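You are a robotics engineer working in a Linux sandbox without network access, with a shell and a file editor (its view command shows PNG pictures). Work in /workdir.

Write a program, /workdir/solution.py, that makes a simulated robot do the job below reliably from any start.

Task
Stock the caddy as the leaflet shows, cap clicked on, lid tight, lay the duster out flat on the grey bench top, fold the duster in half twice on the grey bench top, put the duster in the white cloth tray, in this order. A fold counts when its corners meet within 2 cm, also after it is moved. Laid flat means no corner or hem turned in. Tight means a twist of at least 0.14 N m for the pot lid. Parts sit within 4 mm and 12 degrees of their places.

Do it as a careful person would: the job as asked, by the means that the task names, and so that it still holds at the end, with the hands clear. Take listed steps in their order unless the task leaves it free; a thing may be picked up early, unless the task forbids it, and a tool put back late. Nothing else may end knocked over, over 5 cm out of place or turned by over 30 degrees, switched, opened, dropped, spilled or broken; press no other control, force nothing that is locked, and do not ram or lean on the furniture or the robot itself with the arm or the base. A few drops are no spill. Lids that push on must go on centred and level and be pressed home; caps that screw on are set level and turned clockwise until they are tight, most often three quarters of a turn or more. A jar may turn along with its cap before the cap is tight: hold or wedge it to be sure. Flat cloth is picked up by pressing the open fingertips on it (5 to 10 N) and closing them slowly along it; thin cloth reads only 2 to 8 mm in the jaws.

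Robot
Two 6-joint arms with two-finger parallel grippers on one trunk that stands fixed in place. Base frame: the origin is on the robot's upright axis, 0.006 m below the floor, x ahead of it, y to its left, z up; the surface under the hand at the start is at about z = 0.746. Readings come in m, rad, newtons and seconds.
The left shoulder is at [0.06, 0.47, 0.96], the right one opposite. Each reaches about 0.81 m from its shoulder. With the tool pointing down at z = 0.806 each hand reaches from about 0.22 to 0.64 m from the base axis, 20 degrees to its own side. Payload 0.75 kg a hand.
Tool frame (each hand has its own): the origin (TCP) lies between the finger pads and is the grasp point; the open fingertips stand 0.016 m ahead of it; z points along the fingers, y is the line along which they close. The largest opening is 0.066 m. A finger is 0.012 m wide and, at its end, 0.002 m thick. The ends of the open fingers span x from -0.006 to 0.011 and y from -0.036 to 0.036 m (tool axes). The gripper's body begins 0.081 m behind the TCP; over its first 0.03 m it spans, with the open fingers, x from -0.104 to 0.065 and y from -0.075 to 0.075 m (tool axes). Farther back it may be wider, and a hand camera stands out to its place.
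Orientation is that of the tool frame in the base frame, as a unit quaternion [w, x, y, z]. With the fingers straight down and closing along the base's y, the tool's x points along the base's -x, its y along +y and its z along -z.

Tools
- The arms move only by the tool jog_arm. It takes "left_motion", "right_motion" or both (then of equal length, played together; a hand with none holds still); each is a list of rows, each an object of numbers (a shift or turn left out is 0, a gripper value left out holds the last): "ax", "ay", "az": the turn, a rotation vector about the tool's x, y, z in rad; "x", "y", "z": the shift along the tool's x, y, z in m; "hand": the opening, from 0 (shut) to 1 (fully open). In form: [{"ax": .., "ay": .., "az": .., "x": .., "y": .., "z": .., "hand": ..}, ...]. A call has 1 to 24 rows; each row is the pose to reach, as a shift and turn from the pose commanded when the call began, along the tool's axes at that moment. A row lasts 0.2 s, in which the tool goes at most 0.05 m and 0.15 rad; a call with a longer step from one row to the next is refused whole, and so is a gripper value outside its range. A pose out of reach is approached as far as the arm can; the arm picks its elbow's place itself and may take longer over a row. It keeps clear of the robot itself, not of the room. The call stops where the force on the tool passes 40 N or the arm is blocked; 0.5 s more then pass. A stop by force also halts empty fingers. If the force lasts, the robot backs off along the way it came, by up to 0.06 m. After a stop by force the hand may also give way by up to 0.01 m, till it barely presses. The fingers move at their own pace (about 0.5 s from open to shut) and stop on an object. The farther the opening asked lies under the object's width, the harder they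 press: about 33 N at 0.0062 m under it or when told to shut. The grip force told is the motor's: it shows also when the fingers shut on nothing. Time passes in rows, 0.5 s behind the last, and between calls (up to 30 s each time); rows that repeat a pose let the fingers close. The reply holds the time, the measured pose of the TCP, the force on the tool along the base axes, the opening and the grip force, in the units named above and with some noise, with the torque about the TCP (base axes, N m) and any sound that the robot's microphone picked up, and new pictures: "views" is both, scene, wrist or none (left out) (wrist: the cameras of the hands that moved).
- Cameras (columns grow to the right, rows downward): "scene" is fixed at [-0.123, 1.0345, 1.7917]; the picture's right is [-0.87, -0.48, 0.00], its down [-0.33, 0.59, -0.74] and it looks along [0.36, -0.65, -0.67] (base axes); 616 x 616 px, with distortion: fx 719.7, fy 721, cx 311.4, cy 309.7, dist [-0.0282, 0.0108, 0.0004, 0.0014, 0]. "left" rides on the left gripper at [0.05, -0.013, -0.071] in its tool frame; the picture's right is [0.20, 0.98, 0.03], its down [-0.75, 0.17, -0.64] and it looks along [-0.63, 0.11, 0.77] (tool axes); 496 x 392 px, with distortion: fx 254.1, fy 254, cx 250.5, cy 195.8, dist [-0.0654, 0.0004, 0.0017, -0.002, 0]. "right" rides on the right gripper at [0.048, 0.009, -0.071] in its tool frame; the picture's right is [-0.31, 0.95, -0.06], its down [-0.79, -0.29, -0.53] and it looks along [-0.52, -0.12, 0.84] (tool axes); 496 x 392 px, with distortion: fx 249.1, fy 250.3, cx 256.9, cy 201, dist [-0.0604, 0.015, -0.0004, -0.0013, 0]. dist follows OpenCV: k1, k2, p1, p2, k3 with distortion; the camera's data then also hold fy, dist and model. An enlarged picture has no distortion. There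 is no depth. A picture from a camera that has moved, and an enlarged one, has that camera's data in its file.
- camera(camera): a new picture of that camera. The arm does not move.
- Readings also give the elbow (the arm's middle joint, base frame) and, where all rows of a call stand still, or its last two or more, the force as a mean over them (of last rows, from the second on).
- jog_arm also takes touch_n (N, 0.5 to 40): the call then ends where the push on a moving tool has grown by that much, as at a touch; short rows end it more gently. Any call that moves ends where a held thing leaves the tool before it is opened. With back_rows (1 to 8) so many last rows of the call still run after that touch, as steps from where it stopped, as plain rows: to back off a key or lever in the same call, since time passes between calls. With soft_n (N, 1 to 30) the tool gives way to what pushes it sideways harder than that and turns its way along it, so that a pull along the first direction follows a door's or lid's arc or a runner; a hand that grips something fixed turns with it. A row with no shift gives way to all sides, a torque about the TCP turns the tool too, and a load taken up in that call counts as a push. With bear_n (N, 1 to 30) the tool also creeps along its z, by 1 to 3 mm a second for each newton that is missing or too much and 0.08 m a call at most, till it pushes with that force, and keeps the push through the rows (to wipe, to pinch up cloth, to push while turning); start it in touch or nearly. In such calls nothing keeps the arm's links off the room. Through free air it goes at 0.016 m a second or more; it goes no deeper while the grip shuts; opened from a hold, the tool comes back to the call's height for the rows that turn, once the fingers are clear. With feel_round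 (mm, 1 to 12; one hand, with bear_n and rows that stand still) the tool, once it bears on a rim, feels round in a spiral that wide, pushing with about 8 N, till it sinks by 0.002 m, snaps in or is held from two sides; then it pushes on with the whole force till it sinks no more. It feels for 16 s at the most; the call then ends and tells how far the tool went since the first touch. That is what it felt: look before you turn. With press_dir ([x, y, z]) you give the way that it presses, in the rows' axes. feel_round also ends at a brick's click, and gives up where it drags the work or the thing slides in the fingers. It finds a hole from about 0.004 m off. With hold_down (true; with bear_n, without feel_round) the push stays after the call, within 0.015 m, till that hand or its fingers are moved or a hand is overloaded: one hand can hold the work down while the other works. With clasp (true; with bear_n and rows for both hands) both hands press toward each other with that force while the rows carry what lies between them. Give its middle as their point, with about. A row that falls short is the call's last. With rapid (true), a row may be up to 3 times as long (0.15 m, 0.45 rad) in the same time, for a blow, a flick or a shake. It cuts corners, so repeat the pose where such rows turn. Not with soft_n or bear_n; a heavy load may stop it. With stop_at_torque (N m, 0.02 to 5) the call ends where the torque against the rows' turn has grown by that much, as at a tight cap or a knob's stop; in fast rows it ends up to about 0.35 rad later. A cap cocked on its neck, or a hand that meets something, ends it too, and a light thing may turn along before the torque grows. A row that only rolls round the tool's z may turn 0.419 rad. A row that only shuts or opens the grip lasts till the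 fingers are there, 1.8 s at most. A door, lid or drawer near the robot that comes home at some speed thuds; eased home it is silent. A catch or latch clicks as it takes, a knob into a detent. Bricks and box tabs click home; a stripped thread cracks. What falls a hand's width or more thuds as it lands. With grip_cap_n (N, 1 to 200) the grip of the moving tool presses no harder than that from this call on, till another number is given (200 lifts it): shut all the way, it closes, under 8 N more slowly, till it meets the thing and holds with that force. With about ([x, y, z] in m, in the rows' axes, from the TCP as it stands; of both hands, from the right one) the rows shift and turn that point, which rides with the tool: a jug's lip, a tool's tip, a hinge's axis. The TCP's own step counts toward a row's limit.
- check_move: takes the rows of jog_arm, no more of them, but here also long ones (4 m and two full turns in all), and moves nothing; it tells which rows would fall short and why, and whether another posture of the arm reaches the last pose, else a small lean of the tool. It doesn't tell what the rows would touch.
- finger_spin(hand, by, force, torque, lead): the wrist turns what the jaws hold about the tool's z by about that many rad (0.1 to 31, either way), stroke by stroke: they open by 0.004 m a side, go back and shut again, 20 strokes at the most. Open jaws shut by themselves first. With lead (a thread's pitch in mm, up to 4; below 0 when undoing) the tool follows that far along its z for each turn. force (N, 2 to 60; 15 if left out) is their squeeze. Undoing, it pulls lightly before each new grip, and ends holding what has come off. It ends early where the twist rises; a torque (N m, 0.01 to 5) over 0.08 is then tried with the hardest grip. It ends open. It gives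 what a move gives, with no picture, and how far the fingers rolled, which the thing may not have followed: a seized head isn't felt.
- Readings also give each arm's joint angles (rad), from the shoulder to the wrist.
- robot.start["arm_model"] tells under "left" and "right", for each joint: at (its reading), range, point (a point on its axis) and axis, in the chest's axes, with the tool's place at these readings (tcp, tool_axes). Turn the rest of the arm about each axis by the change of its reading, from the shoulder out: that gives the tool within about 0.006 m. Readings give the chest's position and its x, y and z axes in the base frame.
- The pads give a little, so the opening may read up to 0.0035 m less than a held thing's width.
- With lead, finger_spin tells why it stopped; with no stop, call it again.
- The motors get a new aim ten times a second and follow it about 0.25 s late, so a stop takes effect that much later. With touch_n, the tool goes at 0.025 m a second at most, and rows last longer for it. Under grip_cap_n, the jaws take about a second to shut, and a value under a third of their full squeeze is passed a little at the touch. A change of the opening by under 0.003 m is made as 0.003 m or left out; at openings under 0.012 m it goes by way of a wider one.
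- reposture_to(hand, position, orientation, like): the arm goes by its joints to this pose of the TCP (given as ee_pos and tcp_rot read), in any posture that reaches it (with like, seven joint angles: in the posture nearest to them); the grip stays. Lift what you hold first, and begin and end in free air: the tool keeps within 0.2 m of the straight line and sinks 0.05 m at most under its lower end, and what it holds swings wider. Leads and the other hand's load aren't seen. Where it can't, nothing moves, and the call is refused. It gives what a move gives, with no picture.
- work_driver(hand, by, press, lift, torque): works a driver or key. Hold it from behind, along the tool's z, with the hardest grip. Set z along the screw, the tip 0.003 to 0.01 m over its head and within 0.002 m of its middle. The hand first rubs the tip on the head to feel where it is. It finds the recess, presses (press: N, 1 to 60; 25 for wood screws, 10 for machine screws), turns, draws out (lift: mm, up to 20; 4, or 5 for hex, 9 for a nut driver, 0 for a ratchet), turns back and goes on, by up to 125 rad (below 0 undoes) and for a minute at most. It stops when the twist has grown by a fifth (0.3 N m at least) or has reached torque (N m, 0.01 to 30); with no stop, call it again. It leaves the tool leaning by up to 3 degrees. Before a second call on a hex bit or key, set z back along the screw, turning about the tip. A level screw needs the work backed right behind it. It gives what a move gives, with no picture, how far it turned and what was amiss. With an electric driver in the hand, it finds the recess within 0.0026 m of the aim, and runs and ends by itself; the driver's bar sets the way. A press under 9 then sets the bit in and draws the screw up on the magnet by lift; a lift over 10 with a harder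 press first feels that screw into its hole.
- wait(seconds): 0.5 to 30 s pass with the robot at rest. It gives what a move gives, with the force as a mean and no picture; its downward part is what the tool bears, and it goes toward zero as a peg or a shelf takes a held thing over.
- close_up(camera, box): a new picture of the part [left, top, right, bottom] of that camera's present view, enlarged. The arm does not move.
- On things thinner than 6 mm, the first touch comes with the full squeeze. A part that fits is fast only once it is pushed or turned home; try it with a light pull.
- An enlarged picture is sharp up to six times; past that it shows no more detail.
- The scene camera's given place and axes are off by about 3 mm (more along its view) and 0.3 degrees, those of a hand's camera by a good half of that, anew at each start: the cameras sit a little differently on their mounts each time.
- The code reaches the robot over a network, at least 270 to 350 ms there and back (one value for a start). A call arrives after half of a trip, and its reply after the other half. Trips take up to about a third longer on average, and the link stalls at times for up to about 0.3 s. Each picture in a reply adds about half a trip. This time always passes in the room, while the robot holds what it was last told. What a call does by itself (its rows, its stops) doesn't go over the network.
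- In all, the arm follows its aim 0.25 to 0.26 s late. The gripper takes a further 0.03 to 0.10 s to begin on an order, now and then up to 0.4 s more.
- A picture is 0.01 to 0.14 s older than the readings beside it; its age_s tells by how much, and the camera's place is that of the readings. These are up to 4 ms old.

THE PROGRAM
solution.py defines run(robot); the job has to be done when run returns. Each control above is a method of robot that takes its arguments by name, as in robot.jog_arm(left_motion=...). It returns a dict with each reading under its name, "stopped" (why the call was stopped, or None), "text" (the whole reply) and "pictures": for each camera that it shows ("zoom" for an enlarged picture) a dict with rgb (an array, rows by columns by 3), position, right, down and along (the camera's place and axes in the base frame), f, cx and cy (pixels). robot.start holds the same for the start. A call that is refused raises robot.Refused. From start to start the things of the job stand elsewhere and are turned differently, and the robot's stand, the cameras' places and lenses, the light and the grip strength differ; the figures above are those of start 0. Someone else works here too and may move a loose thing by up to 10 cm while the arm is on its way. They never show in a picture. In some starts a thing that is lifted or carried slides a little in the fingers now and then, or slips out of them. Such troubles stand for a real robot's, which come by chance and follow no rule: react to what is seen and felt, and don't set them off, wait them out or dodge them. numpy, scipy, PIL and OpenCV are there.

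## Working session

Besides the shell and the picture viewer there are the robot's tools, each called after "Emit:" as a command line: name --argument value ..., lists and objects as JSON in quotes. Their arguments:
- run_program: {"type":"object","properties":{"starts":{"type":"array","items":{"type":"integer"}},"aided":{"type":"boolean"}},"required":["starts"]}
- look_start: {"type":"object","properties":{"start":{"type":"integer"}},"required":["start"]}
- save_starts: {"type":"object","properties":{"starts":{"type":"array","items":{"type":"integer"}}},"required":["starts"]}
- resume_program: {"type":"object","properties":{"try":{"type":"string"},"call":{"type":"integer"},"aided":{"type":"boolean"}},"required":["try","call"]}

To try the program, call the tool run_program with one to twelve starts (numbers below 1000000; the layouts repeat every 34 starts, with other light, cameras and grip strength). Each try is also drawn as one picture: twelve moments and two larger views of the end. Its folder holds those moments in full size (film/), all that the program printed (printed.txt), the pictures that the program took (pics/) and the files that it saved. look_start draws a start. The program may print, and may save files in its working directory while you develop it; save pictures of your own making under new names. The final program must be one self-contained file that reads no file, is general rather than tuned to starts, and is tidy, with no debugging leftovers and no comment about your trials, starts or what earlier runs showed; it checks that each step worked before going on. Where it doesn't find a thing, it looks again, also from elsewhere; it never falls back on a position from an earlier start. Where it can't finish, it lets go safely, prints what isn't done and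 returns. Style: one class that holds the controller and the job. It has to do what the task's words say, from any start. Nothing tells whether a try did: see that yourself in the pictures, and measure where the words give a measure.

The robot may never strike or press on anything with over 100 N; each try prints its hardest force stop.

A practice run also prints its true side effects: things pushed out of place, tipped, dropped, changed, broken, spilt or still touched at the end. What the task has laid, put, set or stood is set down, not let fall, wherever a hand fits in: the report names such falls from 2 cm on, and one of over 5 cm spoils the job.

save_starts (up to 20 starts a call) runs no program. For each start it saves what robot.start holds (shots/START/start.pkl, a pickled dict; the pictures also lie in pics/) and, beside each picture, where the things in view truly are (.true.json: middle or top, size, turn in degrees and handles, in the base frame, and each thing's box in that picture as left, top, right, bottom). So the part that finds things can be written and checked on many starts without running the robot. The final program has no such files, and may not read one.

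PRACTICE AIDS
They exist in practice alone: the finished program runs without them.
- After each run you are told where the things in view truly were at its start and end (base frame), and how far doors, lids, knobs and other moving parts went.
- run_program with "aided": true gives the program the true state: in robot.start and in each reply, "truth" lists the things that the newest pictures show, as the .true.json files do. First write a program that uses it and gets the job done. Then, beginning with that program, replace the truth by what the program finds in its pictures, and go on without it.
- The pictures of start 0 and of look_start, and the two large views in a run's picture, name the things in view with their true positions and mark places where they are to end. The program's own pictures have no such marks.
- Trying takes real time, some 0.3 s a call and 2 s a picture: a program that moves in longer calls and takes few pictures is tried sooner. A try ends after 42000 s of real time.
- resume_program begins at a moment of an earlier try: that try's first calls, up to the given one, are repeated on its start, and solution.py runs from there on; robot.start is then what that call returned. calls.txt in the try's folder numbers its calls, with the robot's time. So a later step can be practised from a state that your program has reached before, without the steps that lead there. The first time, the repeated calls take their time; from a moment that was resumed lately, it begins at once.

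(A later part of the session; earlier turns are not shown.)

View /workdir/tmp/o.png

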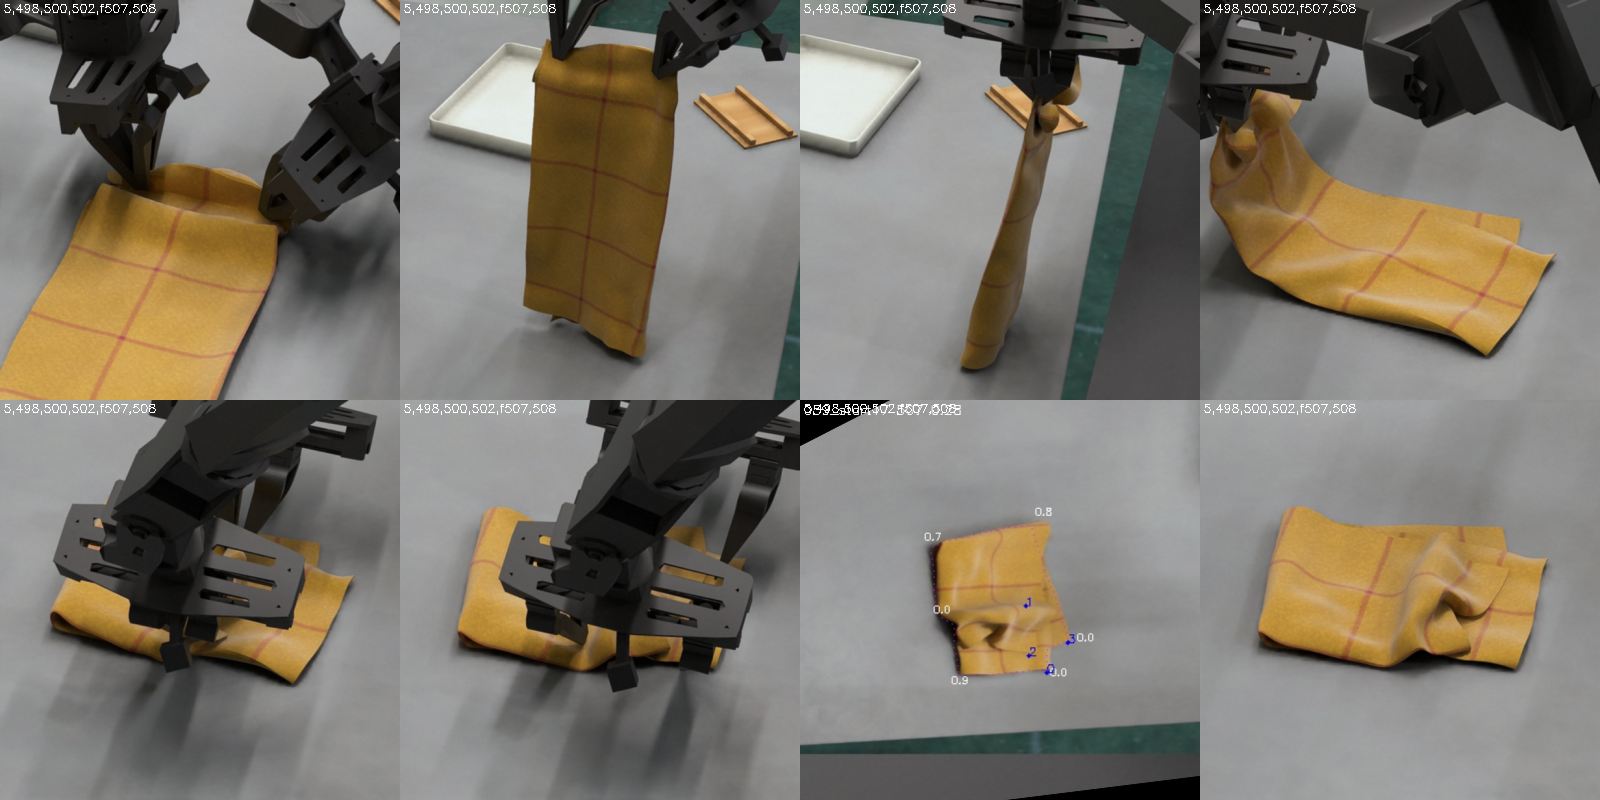

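```bash
cd /workdir && wc -l src/*.py dev/*.py && cat src/10_head.py && cat src/70_cloth.py
```

```text
   281 src/10_head.py
   433 src/20_vision.py
   185 src/30_control.py
    86 src/35_plan.py
   234 src/40_look.py
   187 src/50_find.py
   488 src/60_stock.py
   420 src/70_cloth.py
    78 src/90_job.py
    51 dev/base.py
    10 dev/ed.py
    90 dev/harness.py
  2483 dev/lib.py
     4 dev/show.py
    16 dev/util.py
    22 dev/vis0.py
  5068 total
"""Stock the mould care caddy, then spread, fold and put away the duster.

All lengths are in metres and all poses are 4 x 4 matrices.  The work frame is
the base frame as the scene camera sees it; both arms are calibrated into it by
looking at the caddy, whose shape is known.
"""
import functools
import itertools

import cv2
import numpy as np
from scipy import ndimage
from scipy.optimize import least_squares

EX, EY, UP = np.eye(3)
HANDS = ("left", "right")
OTHER = {"left": "right", "right": "left"}

# The arms.  The left one counts its three rolling joints the other way round.
SENSE = {"left": -1.0, "right": 1.0}
SHOULDER = {"left": np.array([0.06, 0.47, 0.96]), "right": np.array([0.06, -0.47, 0.96])}
UPPER_ARM, FOREARM, HAND_LENGTH, ELBOW_SET = 0.30586, 0.3, 0.19975, 0.19595
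JOINTS = [0, 1, 3, 4, 5, 6]
JOINT_LOW = np.array([-2.2, -1.2, 0.5, -2.85, 0.22, -2.85])
JOINT_HIGH = np.array([2.2, 1.14, 2.72, 2.85, 2.0, 2.85])
JOINT_SPARE = np.array([0.5, 0.075, 0.15, 0.18, 0.15, 0.18])
FRICTION_LAG = np.array([0.0025, 0.012, 0.0075, 0.005, 0.004, 0.0035])
GRAVITY_LAG = np.array([0.0, 0.01, 0.008, 0.0, 0.003, 0.0])
STIFFNESS = np.array([150.0, 265.0, 227.0, 78.0, 37.0, 10.0])
PLATFORM_EDGE, PLATFORM_TOP = 0.172, 0.885
OPENING = 0.066
TIP = 0.016
TIPS = np.array([0.003, 0.0, TIP])
PADS = np.array([0.003, 0.0, 0.01])

# The things.  Each has its origin in the middle of its foot and z along its axis.
BENCH_HEIGHT = 0.74
BENCH_SIZE = (1.18, 0.68)
TRAY_SIZE = (0.24, 0.19, 0.025)
DUSTER_SIZE = np.array([0.272, 0.354, 0.0])
REST_SIZE = (0.08, 0.13, 0.012)
REST_PLATE, REST_RAIL, RAIL_AT = (0.08, 0.13, 0.004), (0.008, 0.13, 0.012), 0.028
LEAFLET_WIDTH = 0.42
LEAFLET_RISE = np.array([0.0, 0.146, 0.267])
CADDY_SIZE = (0.19, 0.096, 0.03)
BOXES = {"caddy": CADDY_SIZE, "tray": TRAY_SIZE, "rest": REST_SIZE, "duster": (0.19, 0.19, 0.055)}
HOLES = {"pot": (0.058, 0.018, 0.023), "oil": (-0.005, 0.018, 0.01485),
         "can": (-0.064, 0.018, 0.01835), "stone": (0.058, -0.031, 0.00935),
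         "rod": (-0.005, -0.031, 0.00785), "brush": (-0.064, -0.031, 0.00835)}
RADIUS = {"can": 0.0175, "oil": 0.014, "pot": 0.022, "cap": 0.0175, "lid": 0.0235,
          "brush": 0.007, "rod": 0.006, "stone": 0.006}
HEIGHT = {"can": 0.101, "oil": 0.1, "pot": 0.052, "cap": 0.027, "lid": 0.0125,
          "brush": 0.112, "rod": 0.11, "stone": 0.1}
GRIP_AT = {"can": 0.064, "oil": 0.046, "pot": 0.037, "cap": 0.014, "lid": 0.009,
           "brush": 0.072, "rod": 0.086, "stone": 0.078}
TOW_AT = {"can": 0.054, "lid": 0.006}
LOW_GRIP_AT = {"brush": 0.038, "rod": 0.048, "stone": 0.042}
# The parts in the leaflet's order: their hole, and the heights of their foot when it
# is home, when it meets the rim and when it is clear of what it goes into or onto.
SEATS = {"can": ("can", 0.007, 0.03, 0.03), "oil": ("oil", 0.007, 0.03, 0.03),
         "pot": ("pot", 0.007, 0.03, 0.03), "cap": ("can", 0.087, 0.094, 0.108),
         "lid": ("pot", 0.0535, 0.059, 0.059), "brush": ("brush", 0.007, 0.03, 0.03),
         "rod": ("rod", 0.007, 0.03, 0.03), "stone": ("stone", 0.007, 0.03, 0.03)}
STANDING = ("leaflet", "duster", "tray", "rest", "lid", "cap", "can", "oil", "pot")
LEANS = (0.0, 0.2, -0.2, 0.35, -0.4, 0.5, 0.65, 0.8, 0.95)
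# Coloured bands: radius, from, to, colour, whether the lower and the upper face have it too.
BANDS = {"can": [(0.0176, 0.025, 0.074, "green", False, False), (0.005, 0.101, 0.101, "any", False, True)],
         "oil": [(0.014, 0.001, 0.058, "orange", True, True)],
         "pot": [(0.017, 0.052, 0.052, "yellow", False, True)],
         "cap": [(0.0175, 0.0, 0.0265, "green", True, True)],
         "lid": [(0.0235, 0.0, 0.012, "red", True, True)]}
# The bars: number of sides, length of the sided part, its colour.
BARS = {"brush": (8, 0.08, "red"), "rod": (6, 0.11, "brass"), "stone": (4, 0.1, "slate")}
BRISTLES = [(0.0062, 0.086, 0.112, "brass", False, True)]
# Colours after white balance: hue and its tolerance in degrees, least saturation.
HUES = {"blue": (216, 26, 0.28), "green": (136, 32, 0.2), "red": (1, 22, 0.33),
        "orange": (28, 19, 0.38), "yellow": (42, 21, 0.3), "wood": (34, 24, 0.2), "brass": (42, 21, 0.56),
        "cloth": (38, 30, 0.3)}
LOOK_ALIKES = (("can", "cap"), ("oil", "pot", "rest", "rod"), ("pot", "duster"), ("lid", "brush"))


# ---------------------------------------------------------------- geometry

def unit(v):
    v = np.asarray(v, float)
    return v / (np.linalg.norm(v, axis=-1, keepdims=True) + 1e-12)


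def length(v):
    return np.linalg.norm(v, axis=-1)


def flat(v):
    return np.asarray(v) * [1.0, 1.0, 0.0]


def bearing(v):
    return np.arctan2(v[1], v[0])


def heading(angle):
    return np.stack([np.cos(angle), np.sin(angle), np.zeros_like(angle, float)], -1)


def wrap(angle):
    return (angle + np.pi) % (2 * np.pi) - np.pi


def ramp(value, start, end):
    return np.clip((value - start) / (end - start), 0.0, 1.0)


def turn(vector):
    return cv2.Rodrigues(np.array(vector, float))[0]


def turn_vector(rotation):
    axis = (rotation - rotation.T)[[2, 0, 1], [1, 2, 0]] / 2
    cosine = (np.trace(rotation) - 1) / 2
    if cosine < -0.9:
        return cv2.Rodrigues(np.array(rotation))[0].ravel()
    return unit(axis) * np.arctan2(length(axis), cosine) if length(axis) > 1e-4 else axis


def about_z(angle):
    c, s = np.cos(angle), np.sin(angle)
    return np.array([[c, -s, 0.0], [s, c, 0.0], [0.0, 0.0, 1.0]])


def about_y(angle):
    c, s = np.cos(angle), np.sin(angle)
    return np.array([[c, 0.0, s], [0.0, 1.0, 0.0], [-s, 0.0, c]])


def swing(start, end):
    """The shortest rotation that takes one direction to another."""
    axis = np.cross(unit(start), unit(end))
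    return turn(unit(axis) * np.arctan2(length(axis), unit(start) @ unit(end)))


def pose(rotation, place):
    result = np.eye(4)
    result[:3, :3], result[:3, 3] = rotation, place
    return result


def inverse(frame):
    return pose(frame[:3, :3].T, -frame[:3, 3] @ frame[:3, :3])


def carry(frame, points):
    return np.asarray(points) @ frame[:3, :3].T + frame[:3, 3]


def shifted(frame, by):
    return pose(frame[:3, :3], frame[:3, 3] + by)


def hinge(rotation, pivot):
    return pose(rotation, pivot - rotation @ pivot)


def nudge(six):
    return pose(turn(six[:3]), six[3:6])


def six_of(frame):
    return np.r_[turn_vector(frame[:3, :3]), frame[:3, 3]]


def between(start, end, part):
    return start @ nudge(part * six_of(inverse(start) @ end))


def pointing_down(yaw, lean=0.0, toward=None):
    """A tool orientation: the camera faces along yaw, the fingers lean toward a bearing."""
    side = np.cross(heading(yaw if toward is None else toward), UP)
    return turn(lean * side) @ about_z(yaw) @ np.diag([-1.0, 1.0, -1.0])


def box_corners(size):
    """The corners of a box that stands on the origin, the upper four first, clockwise."""
    signs = [(1, 1), (1, -1), (-1, -1), (-1, 1)]
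    return np.array([[x / 2, y / 2, z] for z in (1, 0) for x, y in signs]) * size


def segment_gap(points, start, end):
    along = end - start
    part = np.clip(((points - start) * along).sum(-1) / ((along ** 2).sum(-1) + 1e-12), 0, 1)
    return length(points - start - part[..., None] * along)


def arm_frames(hand, q):
    """The elbow's place and the tool's pose at these joint angles."""
    sense = SENSE[hand]
    waist = about_z(sense * q[0])
    forearm = waist @ about_y(q[1] + q[2])
    tool = forearm @ about_z(sense * q[3]) @ about_y(q[4]) @ about_z(sense * q[5])
    elbow = SHOULDER[hand] + UPPER_ARM * waist @ about_y(q[1] + ELBOW_SET)[:, 2]
    return elbow, pose(tool, elbow + FOREARM * forearm[:, 2] + HAND_LENGTH * tool[:, 2])


def forward(hand, q):
    return arm_frames(hand, q)[1]


def backward(hand, tool):
    """Joint angles for a tool pose, elbow up; out of reach the arm comes out straight."""
    sense = SENSE[hand]
    wrist = tool[:3, 3] - HAND_LENGTH * tool[:3, 2] - SHOULDER[hand]
    cosine = (wrist @ wrist - UPPER_ARM ** 2 - FOREARM ** 2) / (2 * UPPER_ARM * FOREARM)
    bend = np.arccos(min(max(cosine, -1.0), 1.0))
    rise = (np.arctan2(np.hypot(wrist[0], wrist[1]), wrist[2])
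            - np.arctan2(FOREARM * np.sin(bend), UPPER_ARM + FOREARM * np.cos(bend)))
    rest = (about_z(bearing(wrist)) @ about_y(rise + bend)).T @ tool[:3, :3]
    return np.array([sense * bearing(wrist), rise - ELBOW_SET, bend + ELBOW_SET,
                     sense * bearing(rest[:, 2]), np.arccos(min(max(rest[2, 2], -1.0), 1.0)),
                     sense * np.arctan2(rest[2, 1], -rest[2, 0])])


def joint_rates(hand, q, point=(0.0, 0.0, 0.0)):
    """How the tool turns, and a point that rides with it moves, with each joint."""
    here = forward(hand, q)
    moved = [forward(hand, q + 1e-5 * step) for step in np.eye(6)]
    return np.array([np.r_[turn_vector(tool[:3, :3] @ here[:3, :3].T), carry(tool, point) - carry(here, point)]
                     for tool in moved]).T / 1e-5


def joint_room(q):
    """How far a posture stays inside the range that the arm works well in."""
    return min((q - JOINT_LOW).min(), (JOINT_HIGH - q).min())


@functools.lru_cache(maxsize=None)
def hand_points(width):
    """Points on the hand's surface, in tool axes, at this opening."""
    sections = np.array([(-0.06, -0.026, 0.027, 0.007, 0.028), (-0.04, -0.026, 0.027, 0.007, 0.026),
                         (-0.02, -0.017, 0.016, 0.004, 0.019), (-0.003, -0.009, 0.012, 0.0, 0.01),
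                         (0.007, -0.005, 0.01, 0.0, 0.005), (TIP, 0.0, 0.007, 0.0, 0.002)])
    half = []
    for z in np.arange(TIP, -0.06, -0.0065):
        back, front, inner, outer = (np.interp(z, sections[:, 0], column) for column in sections.T[1:])
        half += [(x, width / 2 + outer, z) for x in np.linspace(back, front, int((front - back) / 0.008) + 2)]
        half += [(x, width / 2 + y, z) for x in (back, front) for y in (inner, (inner + outer) / 2)]
    half += itertools.product((-0.022, 0.0, 0.022), (0.0, 0.025, 0.05, 0.076), (-0.073, -0.098))
    half += itertools.product((0.045, 0.064), (0.0, 0.027), (-0.072, -0.09))
    half += [(x, y, z) for y in (0.0, 0.025) for x, z in
             [(-0.04, -0.086), (-0.07, -0.112), (-0.09, -0.103), (-0.106, -0.096), (-0.116, -0.118),
              (-0.075, -0.137), (-0.035, -0.17), (0.03, -0.17)]]
    return np.vstack([half, np.array(half) * [1, -1, 1]])


def grip_of(along, lean, ahead=0.0):
    """The pose in the tool's frame of a thing that is held so far from its foot, at this lean."""
    rotation = about_y(lean) @ np.diag([-1.0, 1.0, -1.0])
    return pose(rotation, PADS + ahead * UP - along * rotation[:, 2])


def body_points(name):
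    """Points on the surface of a round thing."""
    ring = RADIUS[name] * heading(np.arange(8) * np.pi / 4)
    return np.vstack([ring + part * HEIGHT[name] * UP for part in (0.0, 0.25, 0.5, 0.75, 1.0)])


def distance_to(name, frame, points):
    """How far points are from a thing; below zero inside it."""
    x, y, z = carry(inverse(frame), points).T
    if name in RADIUS:
        radius = RADIUS[name] + 0.001 * (name in BARS)
        if name == "oil":
            radius = np.interp(z, (0.06, 0.072, 0.081, 0.084), (radius, 0.009, 0.009, 0.005))
        gaps = [np.hypot(x, y) - radius, z - HEIGHT[name], -z]
    elif name == "leaflet":
        slope = unit(LEAFLET_RISE)
        gaps = [np.abs(x) - LEAFLET_WIDTH / 2, z * slope[1] - y * slope[2] - 0.005, z - LEAFLET_RISE[2]]
    else:
        size = BOXES[name]
        gaps = [np.abs(x) - size[0] / 2, np.abs(y) - size[1] / 2, z - size[2]]
        if name == "rest":
            gaps[2] = np.clip(np.abs(np.abs(x) - RAIL_AT) - REST_RAIL[0] / 2, gaps[2], z - REST_PLATE[2])
    return np.linalg.norm(np.maximum(gaps, 0), axis=0) + np.minimum(np.max(gaps, 0), 0)

    # ------------------------------------------------------------ room for the duster

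    def towing(self, name, shift):
        """How to tow the caddy by the can or the pot's lid: (tool pose, opening) or None."""
        hand, here, skip = self.stocker, self.place["caddy"], (name, SEATS[name][0])
        holds = [self.best_hold(hand, (name, grip_of(TOW_AT[name], lean)), skip) for lean in LEANS]
        self.move_caddy(shifted(here, shift))
        options = [(ease + later - 0.5 * np.arccos(-tool[2, 2]), tool, width) for ease, tool, width in filter(None, holds)
                   for later in [self.ease(hand, shifted(tool, shift), width, skip)] if later is not None
                   and np.abs(self.posture(hand, tool) - self.posture(hand, shifted(tool, shift))).max() < 1.3]
        self.move_caddy(here)
        return max(options, key=lambda option: option[0])[1:] if options else None

    def tow_caddy(self, name, shift, tool, width):
        hand, before = self.stocker, self.seat(name)[:3, 3]
        self.travel(hand, self.posture(hand, shifted(tool, 0.085 * UP)), width)
        self.track_caddy(self.look(hand, self.caddy_corners()))
        tool = shifted(tool, self.seat(name)[:3, 3] - before)
        self.approach(hand, tool, (0.01, 0.0))
        self.close_on(hand, name, self.seat(name))
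        self.held[hand] = None
        self.lost["caddy"] = self.place["caddy"][:3, 3]
        self.slide(hand, shifted(tool, shift), 0.01, touching=True)
        self.note('towed', name, shift, (self.tool(hand) - shifted(tool, shift))[:3, 3] * 1000, self.force(hand))  #D
        self.move_caddy(shifted(self.place["caddy"], shift))
        self.slide(hand, self.tool(hand), touching=True)
        self.set_jaws(hand, width)
        self.slide(hand, shifted(self.tool(hand), 0.09 * UP))
        self.refind_caddy()
        del self.lost["caddy"]
        self.note('   now', self.place["caddy"][:3, 3], [(n, self.true(n)['centre'][2], self.true(n)['tilt'], self.true(n)['yaw']) for n in ('can', 'oil', 'cap', 'lid', 'pot', 'caddy') if self.true(n)])  #D

    def clear_site(self):
        """Choose where the duster is to lie flat, and draw the caddy aside if it is in the way."""
        ring = np.vstack([even_ring(box_corners(part * DUSTER_SIZE)[:4], 0.0447) for part in (1.0, 0.4)])
        sites = np.array([pose(about_z(yaw), spot) for yaw in np.arange(-3, 4) * 0.1
                          for spot in level_grid(np.array([0.44, -0.02, self.level]), 0.15, 0.015).reshape(-1, 3)])
        rims = ring @ sites[:, :3, :3].transpose(0, 2, 1) + sites[:, None, :3, 3]

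        def room(name, frame, enough):
            gaps = distance_to(name, frame, rims.reshape(-1, 3) + 0.003 * UP).reshape(len(sites), -1)
            return -np.maximum(enough - gaps.min(1), 0) ** 2

        reach = np.max([length(flat(sites[:, :3, 3] + sites[:, :3, :3] @ [0.11, -0.145 * SENSE[hand], 0] - SHOULDER[hand]))
< truncated lines 345-482 >
....force(hand), (self.tips(hand) - stances[hand])[:3, 3] * 1000, stances[hand][:2, 3] * 1000, 'lean', np.arccos(-stances[hand][2, 2]))  #D

    def pinch(self, stances, width, force, outward=None, thickness=0.0):
        """Take hold of flat cloth; gather more of it till the fold in the jaws is so thick."""
        empty = stances
        for more in (0.0, 2.0, 4.0):
            self.touch_down(self.raised(empty, 0.0, outward, width / 2), width)
            self.gather(empty, width, force + more, outward)
            empty = {hand: tips for hand, tips in empty.items() if not self.holds_cloth(hand)}
            if not empty:
                break
            self.press(empty, np.linspace(0, width, 5), 2.0, outward, np.linspace(0, width / 2, 5))
            width = min(width + 0.006, OPENING)
        self.check_hold(stances)
        for _ in range(2):
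            if min(map(self.width, stances)) < thickness:
                self.press(self.raised(stances, 0.014), np.linspace(0, 0.05, 5), 0.0)
                self.gather(stances, 0.05, force)

    def rub(self, stances, moves, width, force):
        """Draw the fingertips, and the cloth under them, along the bench."""
        self.touch_down(stances, width)
        self.press(stances, width, force, moves, np.r_[0, 0, self.eased(max(map(length, moves.values())) / 0.014)])
        for hand in stances: self.note('rub', hand, self.force(hand), (self.tips(hand) - self.raised(stances, 0, moves)[hand])[:3, 3] * 1000)  #D
        self.sweep([self.raised({hand: self.tips(hand) for hand in stances}, 0.07)], touching=False)

    # ------------------------------------------------------------ spreading

    def site_corner(self, hand, side, inset=0.0):
        """A corner of the site: side is -1 for the near edge and 1 for the far one."""
        return carry(self.site, (DUSTER_SIZE / 2 - inset) * [side, -SENSE[hand], 0])

    def pull_out(self, rim):
        """Draw that end of a heap's near hem which is farther from its place toward it."""
        options = []
        for owner, hand, way in itertools.product(HANDS, HANDS, np.arange(6) * np.pi / 6):
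            goal = self.site_corner(owner, -1, 0.035)
            index = (rim @ self.site[:3, :3] @ [-1.0, -0.6 * SENSE[owner], 0]).argmax()
            spot = rim[index] + 0.014 * unit(rim[index - 15] + rim[(index + 15) % len(rim)] - 2 * rim[index])
            stance = self.stance(hand, spot, heading(way), [pose(np.eye(3), part * (goal - spot)) for part in (0.5, 1.0)])
            if stance:
                options.append((stance[0] + 10 * length(goal - spot) - 0.5 * abs(heading(way) @ unit(spot - rim[index])),
                                hand, stance[1], goal - spot))
        if not options:
            raise RuntimeError("the duster is out of reach")
        _, hand, tips, move = max(options, key=lambda option: option[0])
        self.note('PULL', hand, tips[:2, 3], move[:2])  #D
        self.take_aim({hand: tips}, rim)
        self.place["duster"] = shifted(self.place["duster"], move / 2)
        self.rub({hand: tips}, {hand: move}, 0.012, 3.0)

    def corner_hold(self, hand, tips, outward, side, hanging, twist=0.0):
        """The orientation of a hand that has pinched a corner along its diagonal, as the duster lies (0) or hangs (1).

        A twist above zero tightens the hem between the hands, one below zero the duster's side.
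        """
        way = side * self.site[:3, 0]
        diagonal = unit((1 - twist) * way - (1 + twist) * SENSE[hand] * self.site[:3, 1])
        return (turn((hanging * np.pi / 2 + max(twist, 0.0)) * np.cross(way, UP))
                @ turn(hanging * np.pi / 2 * np.cross(UP, diagonal)) @ swing(outward, diagonal) @ tips[:3, :3])

    def hem_grips(self, rim):
        """The best two corners to hang the duster by: stances, the ways to the tips and the site's side; or None."""
        corners, options = rim_corners(rim), []
        for first, second in itertools.permutations(corners, 2):
            along = second[0] - first[0]
            inward = unit(np.cross(UP, along))
            beyond = -((rim - first[0]) @ inward).min()
            askew = abs(unit(along) @ self.site[:3, 0])
            if length(along) > 0.24 + 0.07 * askew ** 2 and beyond < 0.06:
                options.append((first[3] + second[3] + 2 * np.exp(-((length(along) - 0.35) / 0.06) ** 2)
                                - 25 * beyond - 1.5 * askew ** 2 + inward @ self.site[:3, 0], first, second, inward))
        for score, first, second, inward in sorted(options, key=lambda option: -option[0])[:3]:
            side, stances, outward = -np.sign(inward @ self.site[:3, 0]), {}, {}
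            ends = [(first[0], first[2], first[1], first[3]), second]
            for hand, (tip, hem, flank, square) in zip(HANDS[::-int(side)], ends):
                if square < 0.4:
                    hem, flank = unit(first[0] + second[0] - 2 * tip), inward
                spots = tip + 0.02 * hem + 0.016 * flank + np.outer(np.arange(0, 0.02, 0.002), hem + flank)
                spot, outward[hand] = spots[np.minimum(ring_depth(rim, spots), 0.012).argmax()], -unit(hem + flank)
                goal = self.site_corner(hand, side, 0.03)
                stances[hand] = self.stance(hand, spot, outward[hand], [
                    shifted(hinge(self.corner_hold(hand, np.eye(4), outward[hand], side, hanging), spot),
                            goal - spot + hanging * 0.2 * (UP - side * self.site[:3, 0])) for hanging in (0, 1)])
            self.note('hem', score, side, first[0][:2], first[3], second[0][:2], second[3], [bool(s) for s in stances.values()])  #D
            if all(stances.values()):
                return {hand: stance[1] for hand, stance in stances.items()}, outward, side
        return None

    def span(self):
        return length(self.tips("left")[:3, 3] - self.tips("right")[:3, 3])

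    def hang_and_lay(self, rim, stances, outward, side):
        """Lift the duster by two corners, stretch the hem between them and draw it down on to the site."""
        def held(back, height, hanging, twist=0.0):
            poses = {}
            for hand in HANDS:
                spot = carry(self.site, [side * (DUSTER_SIZE[0] / 2 - 0.03 - back), -SENSE[hand] * span / 2, height])
                for part in np.linspace(hanging, 0, 8):
                    poses[hand] = pose(self.corner_hold(hand, stances[hand], outward[hand], side, part, twist), spot)
                    q = self.posture(hand, self.within_reach(hand, poses[hand][:3, :3], spot))
                    if self.clearance(hand, q, 0.0, ("duster", "bench")) > 0.012:
                        break
                if part < hanging: self.note('   less hanging', hand, back, height, hanging, part)  #D
            return poses

        self.take_aim(stances, rim)
        self.pinch(stances, 0.036, 4.5)
        span, reached = max(self.span() - 0.04, 0.2), 0.0
        self.place["duster"] = self.site
        self.sweep([self.raised(stances, 0.08, outward, -0.03), held(0.16, 0.3, 1, -0.15)], 0.025)
        while span < 0.4 and self.span() > reached + 0.009:
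            self.check_hold(HANDS)
            span, reached = span + 0.018, self.span()
            self.sweep([held(0.16, 0.3, 1, -0.15)])
        span = self.span()
        self.note('   span', span, self.force('left'), self.force('right'))  #D
        self.look('scene', carry(self.site, box_corners((0.2, 0.4, 0.32))))  #D
        self.sweep([held(0.31, 0.28, 1, -0.15), held(0.25, 0.225, 1, -0.15), held(0.17, 0.16, 1, 0.0), held(0.09, 0.08, 0.85, 0.18),
                    held(0.025, 0.055, 0.6, 0.18), held(0.004, 0.025, 0.35, 0.15), held(0.0, 0.004, 0)], 0.016)
        self.check_hold(HANDS)
        widths = np.r_[0, np.linspace(0, 0.042, 7), 0.042]
        ways = {hand: unit(side * self.site[:3, 0] - SENSE[hand] * self.site[:3, 1]) for hand in HANDS}
        self.press(held(0.0, 0.0, 0), widths, 3.0, ways, widths / 2)
        self.sweep([self.raised(held(0.0, 0.0, 0), 0.07, ways, 0.021)], touching=False)

    @staticmethod
    def lies_square(rim, size, slack, dent):
        """Whether a rim is that of a rectangle of this size, with no corner or side dented."""
        box = rim_box(rim)
        misfit = length(np.roll(box, -1, 0) - box) - np.tile(size, 2)
        return (slack[0] < misfit.min() and misfit.max() < slack[1]
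                and length(even_ring(box)[:, None] - rim).min(1).max() < dent)

    def spread_duster(self):
        hangs = 0
        for _ in range(8):
            rim = self.see_duster()
            self.mark('seen')  #D
            if self.lies_square(rim, DUSTER_SIZE[1::-1], (-0.011, 0.02), 0.013) or hangs == 4:
                return rim
            grips = self.hem_grips(rim)
            if grips:
                self.hang_and_lay(rim, *grips)
                hangs += 1
            else:
                self.pull_out(rim)
        raise RuntimeError("the duster doesn't lie flat")

    # ------------------------------------------------------------ folding

    def lay_down(self, ends, way, drop):
        """Lower cloth that hangs from the fingers while they go along a way, so that it lies out behind them; let go."""
        def trailed(height, back, lean):
            return {hand: pose(turn(lean * np.cross(UP, way)) @ tips[:3, :3], tips[:3, 3] + height * UP - back * way)
                    for hand, tips in ends.items()}

        self.sweep([trailed(drop + 0.04, drop + 0.09, 0.0)])
        self.sweep([trailed(drop - 0.005, drop + 0.055, 0.0), trailed(drop - 0.035, drop, 0.1),
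                    trailed(0.025, 0.03, 0.6), trailed(0.01, 0.0, 0.6)], 0.014)
        self.check_hold(ends)
        self.note('   laid', [(self.tips(h)[:3, 3] - ends[h][:3, 3]) * 1000 for h in ends], [self.width(h) for h in ends]); self.look('scene', self.place["duster"][:3, 3] + box_corners((0.2, 0.3, 0.02))); self.note('   ', self.own())  #D
        self.play({hand: [self.aim[hand]] for hand in ends}, dict.fromkeys(ends, 0.018))
        self.sweep([trailed(0.025, -0.04, 0.6), trailed(0.09, -0.05, 0.3)], 0.015, touching=False)

    def fold(self, rim, spots, across, drop, crease, width, thickness):
        """Lift the duster at some spots of its middle line, so that it hangs double, and lay it down so.

        The new crease comes to lie at the given pose, whose x axis points away from the loose edges.
        """
        middle = np.mean(list(spots.values()), 0)
        move = shifted(hinge(swing(across * np.sign(across @ crease[:3, 0]), crease[:3, 0]), middle), crease[:3, 3] - middle)
        stances = {hand: self.stance(hand, spot, across, [move]) for hand, spot in spots.items()}
        if not all(stances.values()):
            raise RuntimeError("the duster is out of reach")
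        stances = self.take_aim({hand: stance[1] for hand, stance in stances.items()}, rim)
        self.pinch(stances, width, V.get("f", 11.0), thickness=thickness)
        self.look('scene', self.place["duster"][:3, 3] + box_corners((0.3, 0.4, 0.02))); self.note('   pinched', self.own())  #D
        stances = {hand: shifted(tips, 0.012 * flat(middle - tips[:3, 3])) for hand, tips in stances.items()}
        self.sweep([self.raised(stances, drop + 0.045)])
        self.check_hold(stances)
        self.look('scene', self.place["duster"][:3, 3] + box_corners((0.2, 0.3, 0.2))); self.note('   hanging', self.own())  #D
        self.crease, self.place["duster"] = crease, shifted(crease, -drop / 2 * crease[:3, 0])
        self.lay_down({hand: move @ tips for hand, tips in stances.items()}, crease[:3, 0], drop)

    def fold_lengthwise(self):
        rim = self.see_duster()
        box = rim_box(rim)
        left, right = sorted([(box[1] + box[2]) / 2, (box[3] + box[0]) / 2], key=lambda spot: -spot[1])
        along = unit(left - right)
        self.fold(rim, {"left": left - V.get("in1", 0.03) * along, "right": right + V.get("in1", 0.03) * along}, np.cross(UP, along),
                  DUSTER_SIZE[0] / 2 - 0.02, self.site @ pose(about_z(np.pi), -0.06 * EX), V.get("w1", 0.04), 0.0)

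    def fold_across(self):
        rim = self.see_duster()
        box, hand = rim_box(rim), self.nearer_hand(self.place["tray"][:3, 3])
        self.fold(rim, {hand: box.mean(0)}, unit(box[1] - box[0] + box[2] - box[3]), DUSTER_SIZE[1] / 2 - 0.025,
                  self.site @ pose(about_z(-SENSE[hand] * np.pi / 2), [-0.03, -0.12 * SENSE[hand], 0]), OPENING, 0.0025)

    def find_tray(self):
        """Take the tray's place and turn from above."""
        if "tray" not in self.place:
            self.locate("tray")
        guess = self.place["tray"]
        hand, outline = self.nearer_hand(guess[:3, 3]), outline_of("tray")
        views = [self.look("scene", self.extent("tray", margin=0.1))]
        if self.hover(hand, guess[:3, 3], 0.42):
            views.append(self.look(hand))
        centres = level_grid(guess[:3, 3], 0.11, 0.008).reshape(-1, 3)
        guesses = [frame @ pose(about_z(yaw), 0) for view in views for yaw in (0, np.pi / 2)
                   for _, frame in likely_poses(view, outline, centres, np.arange(0, np.pi, 0.08), 0.006)[:1]]
        score, frame = max((polish(views, outline, guess, [0, 0, 0.05, 0.008, 0.008, 0], 0 * UP) for guess in guesses),
                           key=lambda entry: entry[0])
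        self.note('tray', score, self.miss('tray', frame), np.degrees(bearing(frame[:, 0])))  #D
        for view in views: self.draw(view, outline, frame, 'tray')  #D
        self.place["tray"] = frame

    def put_away(self):
        """Take the folded duster by its last crease and draw it over the rim into the tray."""
        rim = self.see_duster()
        box, hand = rim_box(rim), self.nearer_hand(self.place["tray"][:3, 3])
        loose, _, _, middle = sorted((box + np.roll(box, 1, 0)) / 2, key=lambda spot: spot @ self.crease[:3, 0])
        crease = pose(about_z(bearing(middle - loose)), middle)
        _, spots, ways = self.towpath(crease)
        heights = 0.012 + 0.048 * ramp(length(spots - spots[-1]), 0.0, 0.12) * ramp(length(spots - spots[0]), -0.03, 0.03)
        moves = [pose(about_z(bearing(way)), spot + height * UP) @ inverse(crease) for spot, way, height in zip(spots, ways, heights)]
        stance = self.stance(hand, carry(crease, -0.02 * EX), crease[:3, 0], [shifted(moves[-1], 0.03 * UP)])
        if not stance:
            raise RuntimeError("the tray is out of reach")
        tips = self.take_aim({hand: stance[1]}, rim)[hand]
        self.pinch({hand: tips}, 0.05)
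        self.place["duster"] = self.place["tray"]
        self.sweep([{hand: move @ tips} for move in moves[:10]], 0.02)
        self.look('scene', self.tips(hand)[:3, 3] - 0.06 * UP + box_corners((0.3, 0.3, 0.06))); self.note('   towing', self.own())  #D
        self.sweep([{hand: move @ tips} for move in moves[10:]], 0.02)
        self.check_hold([hand])
        self.release({hand: moves[-1] @ tips}, ways[-1])
        self.see_duster()
```

```bash
cd /workdir && sed -n 44,190p src/70_cloth.py
```

```text
        reach = np.max([length(flat(sites[:, :3, 3] + sites[:, :3, :3] @ [0.11, -0.145 * SENSE[hand], 0] - SHOULDER[hand]))
                        for hand in HANDS], 0)
        merit = (sum(room(name, self.place[name], 0.07) for name in ("tray", "rest", "leaflet") if name in self.place)
                 - np.maximum(0.06 - self.bench_margin(rims).min(1), 0) ** 2 - 0.5 * np.maximum(reach - 0.58, 0) ** 2)
        caddy, options = self.place["caddy"], []
        for name, far, way in [("can", 0.0, 0.0), *itertools.product(TOW_AT, np.arange(0.04, 0.33, 0.04), np.arange(-3, 4) * 0.15)]:
            hole = np.r_[HOLES[SEATS[name][0]][:2], 0]
            shift = far * np.sign(hole[0]) * heading(bearing(caddy[:, 0]) + way)
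            ends = [shifted(caddy, shift) @ hinge(about_z(swerve), hole) for swerve in (0.0, way - hole[1] / hole[0])]
            edge = np.vstack([even_ring(self.caddy_corners(end)[:4], 0.02) for end in ends])
            if not far or (self.bench_margin(edge).min() > 0.02 and all(
                    distance_to(name, self.place[name], edge).min() > 0.025 for name in ("leaflet", "tray", "rest") if name in self.place)):
                total = merit + 0.6 * room("caddy", shifted(caddy, shift), 0.12)
                options.append((total.max() - 0.0006 * (far > 0) - 0.003 * far - 0.0008 * abs(way), name, shift, sites[total.argmax()]))
        for score, name, shift, self.site in sorted(options, key=lambda option: -option[0]):
            self.note('site', score * 1e3, shift, self.site[:3, 3], bearing(self.site[:, 0]))  #D
            if not shift.any():
                break
            towing = self.towing(name, shift)
            if towing:
                return self.tow_caddy(name, shift, *towing)

    # ------------------------------------------------------------ handling cloth

    def cloth_share(self, view, spots):
        """How much like the duster some places on the bench look."""
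        pixels = project(view, spots)
        share = sample(tint(view, "cloth"), pixels)
        for name in ("rest", "oil", "rod", "brush"):
            if name in self.place:
                hull = cv2.convexHull(project(view, self.extent(name, margin=0.004)).clip(-9999, 9999).astype(np.int32))
                share *= sample(cv2.fillConvexPoly(np.ones(view["size"][::-1], np.float32), hull, 0), pixels)
        return share * ~self.on_leaflet(view, spots.reshape(-1, 3)).reshape(share.shape)

    def see_duster(self):
        """The duster's rim on the bench: what both the scene camera and the right hand's camera see covered."""
        for half in (0.27, 0.27, 0.45, 0.3):
            centre = self.place["duster"][:3, 3]
            grid, aside = level_grid(centre + 0.002 * UP, half, 0.0015), centre - 0.09 * EY
            self.park(level_grid(centre, 0.22, 0.04).reshape(-1, 3),
                      self.outlook("right", aside, 0.4, np.pi / 2 - bearing(aside - SHOULDER["right"])))
            view, second = self.look("scene", centre + half * heading(np.arange(12) * np.pi / 6)), self.look("right")
            bare = cv2.erode(ramp(second["hsv"][..., 2], 0.55, 0.7), np.ones((5, 5))) * (1 - tint(second, "cloth"))
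            share = np.minimum(self.cloth_share(view, grid), 1 - sample(bare, project(second, grid)))
            mask = (cv2.GaussianBlur(share, (0, 0), 1) > 0.5).astype(np.uint8)
            for step in (cv2.MORPH_CLOSE, cv2.MORPH_OPEN):
                mask = cv2.morphologyEx(mask, step, np.ones((5, 5) if step == cv2.MORPH_CLOSE else (3, 3)))
            contour = max(cv2.findContours(mask, cv2.RETR_EXTERNAL, cv2.CHAIN_APPROX_NONE)[0], key=cv2.contourArea, default=None)
            if contour is None or cv2.contourArea(contour) < 3000:
                continue
            rim = even_ring(ndimage.gaussian_filter1d(grid[contour[:, 0, 1], contour[:, 0, 0]], 1, axis=0, mode="wrap"))
            rim = rim - 0.002 * UP
            self.place["duster"] = pose(np.eye(3), (rim.min(0) + rim.max(0)) / 2)
            if in_picture(view, project(view, rim), 5).all() and np.abs(rim - centre).max() < half - 0.005:
                self.cloth_note(view, rim)  #D
                return rim
        raise RuntimeError("the duster was not found")

    def tips(self, hand):
        """The pose of the fingertips."""
        return self.tool(hand) @ pose(np.eye(3), TIPS)

    def sweep(self, stops, step=0.02, widths=None, touching=True):
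        """Move the fingertips of one or both hands, in step, through some poses."""
        stops = [{hand: self.tips(hand) for hand in stops[0]}, *stops]
        moves = np.array([[six_of(inverse(a[hand]) @ b[hand]) for hand in a] for a, b in zip(stops, stops[1:])])
        rows = np.r_[0, np.cumsum(np.maximum(length(moves[..., :3]) / 0.12, length(moves[..., 3:]) / step).max(1) + 1e-6)]
        paths = {hand: [] for hand in stops[0]}
        for part, hand in itertools.product(np.interp(self.eased(rows[-1]) * rows[-1], rows, range(len(rows))), paths):
            index = min(int(part), len(moves) - 1)
            frame = between(stops[index][hand], stops[index + 1][hand], part - index)
            paths[hand].append(self.posture(hand, self.within_reach(hand, frame[:3, :3], frame[:3, 3])))
        self.follow(paths, widths, touching)

    def stance(self, hand, spot, across, moves=()):
        """The best pose of fingertips that stand level round a spot, close along a way and can make some moves."""
        options = []
        for flip, lean in itertools.product((-1, 1), np.arange(-5, 6) * 0.17):
            tips = pose(pointing_down(bearing(across) + flip * np.pi / 2, lean), spot)
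            tools = [move @ tips @ pose(np.eye(3), -TIPS) for move in (np.eye(4), *moves)]
            eases = [self.ease(hand, tool, 0.05, ()) for tool in tools]
            if None not in eases and np.ptp([self.posture(hand, tool) for tool in tools], axis=0).max() < 2.6:
                options.append((np.mean(eases) - 0.6 * abs(lean) - 0.3 * SENSE[hand] * tips[1, 0], tips))
        return max(options, key=lambda option: option[0], default=None)

    def press(self, stances, widths, force, moves=None, parts=0.0):
        """Work the jaws through some openings, and go parts of a way, while the fingertips bear on the bench."""
        widths, parts = np.broadcast_arrays(widths, parts)
        aims = {}
        for hand, tips in stances.items():
            tool, move = tips @ pose(np.eye(3), -TIPS), (moves or {}).get(hand, 0 * UP)
            path = [self.posture(hand, shifted(tool, part * move)) for part in parts]
            aims[hand] = self.lead(hand, path) + [self.strain(hand, q, force * ramp(i, -1, 1)) for i, q in enumerate(path)]
        self.play(aims, dict.fromkeys(stances, widths))

    def holds_cloth(self, hand):
        return 0.0008 < self.width(hand) < 0.02

    def check_hold(self, hands):
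        if not all(map(self.holds_cloth, hands)):
            raise RuntimeError("the duster slipped out of the fingers")

    @staticmethod
    def raised(stances, height, moves=None, part=1.0):
        return {hand: shifted(tips, height * UP + part * (moves or {}).get(hand, 0.0)) for hand, tips in stances.items()}

    def hover_over(self, stances, height, width):
        goals = {hand: self.posture(hand, self.within_reach(hand, tips[:3, :3], tips[:3, 3]))
                 for hand, tips in self.raised(stances, height).items()}
        if len(goals) == 1:
            return self.travel(*goals.popitem(), width)
        self.follow({hand: self.route(hand, q) for hand, q in goals.items()}, dict.fromkeys(goals, width))

    def take_aim(self, stances, rim):
        """Come over some stances and correct them by how each hand's own camera sees the duster's rim."""
        self.hover_over(stances, 0.13, OPENING)
        edges, aimed = [(rim[::2] + 0.002 * UP, unit(np.roll(rim, -3, 0) - np.roll(rim, 3, 0))[::2], "cloth")], {}
        for hand, tips in stances.items():
            view = self.look(hand)
            frame = fit_pose([view], lambda eye: edges, np.eye(4), [0, 0, 0, 0.004, 0.004, 0], (0.016, 0.012, 0.008))[0]
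            grid = level_grid(tips[:3, 3], 0.012, 0.003)
            self.note('aim', hand, frame[:2, 3] * 1000, sample(tint(view, "cloth"), project(view, grid)).mean()); self.draw(view, lambda eye: edges, frame, 'aim')  #D
            if sample(tint(view, "cloth"), project(view, grid)).mean() < 0.3:
                raise RuntimeError("the duster is not where it was")
            aimed[hand] = frame @ tips
        return aimed

    def touch_down(self, stances, width, height=0.016):
        self.sweep([self.raised(stances, height)], 0.025, dict.fromkeys(stances, width), False)
        self.sweep([self.raised(stances, 0.002)], 0.008)

    def gather(self, stances, width, force, outward=None):
        """Shut the fingertips along the cloth: from both sides, or from outward to a finger that stays."""
        widths = np.r_[width, np.linspace(width, 0, 8)]
        self.press(stances, widths, force, outward, widths / 2)
        if max(map(self.width, stances)) > 0.012:
            self.press(stances, [0.0, 0.0], force)
        self.press(self.raised(stances, 0.004), [0.0, 0.0], 0.0)
        for hand in stances: self.note('pinch', hand, width, force, self.width(hand), self.force(hand), (self.tips(hand) - stances[hand])[:3, 3] * 1000, stances[hand][:2, 3] * 1000, 'lean', np.arccos(-stances[hand][2, 2]))  #D

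    def pinch(self, stances, width, force, outward=None, thickness=0.0):
        """Take hold of flat cloth; gather more of it till the fold in the jaws is so thick."""
        empty = stances
        for more in (0.0, 2.0, 4.0):
            self.touch_down(self.raised(empty, 0.0, outward, width / 2), width)
            self.gather(empty, width, force + more, outward)
```

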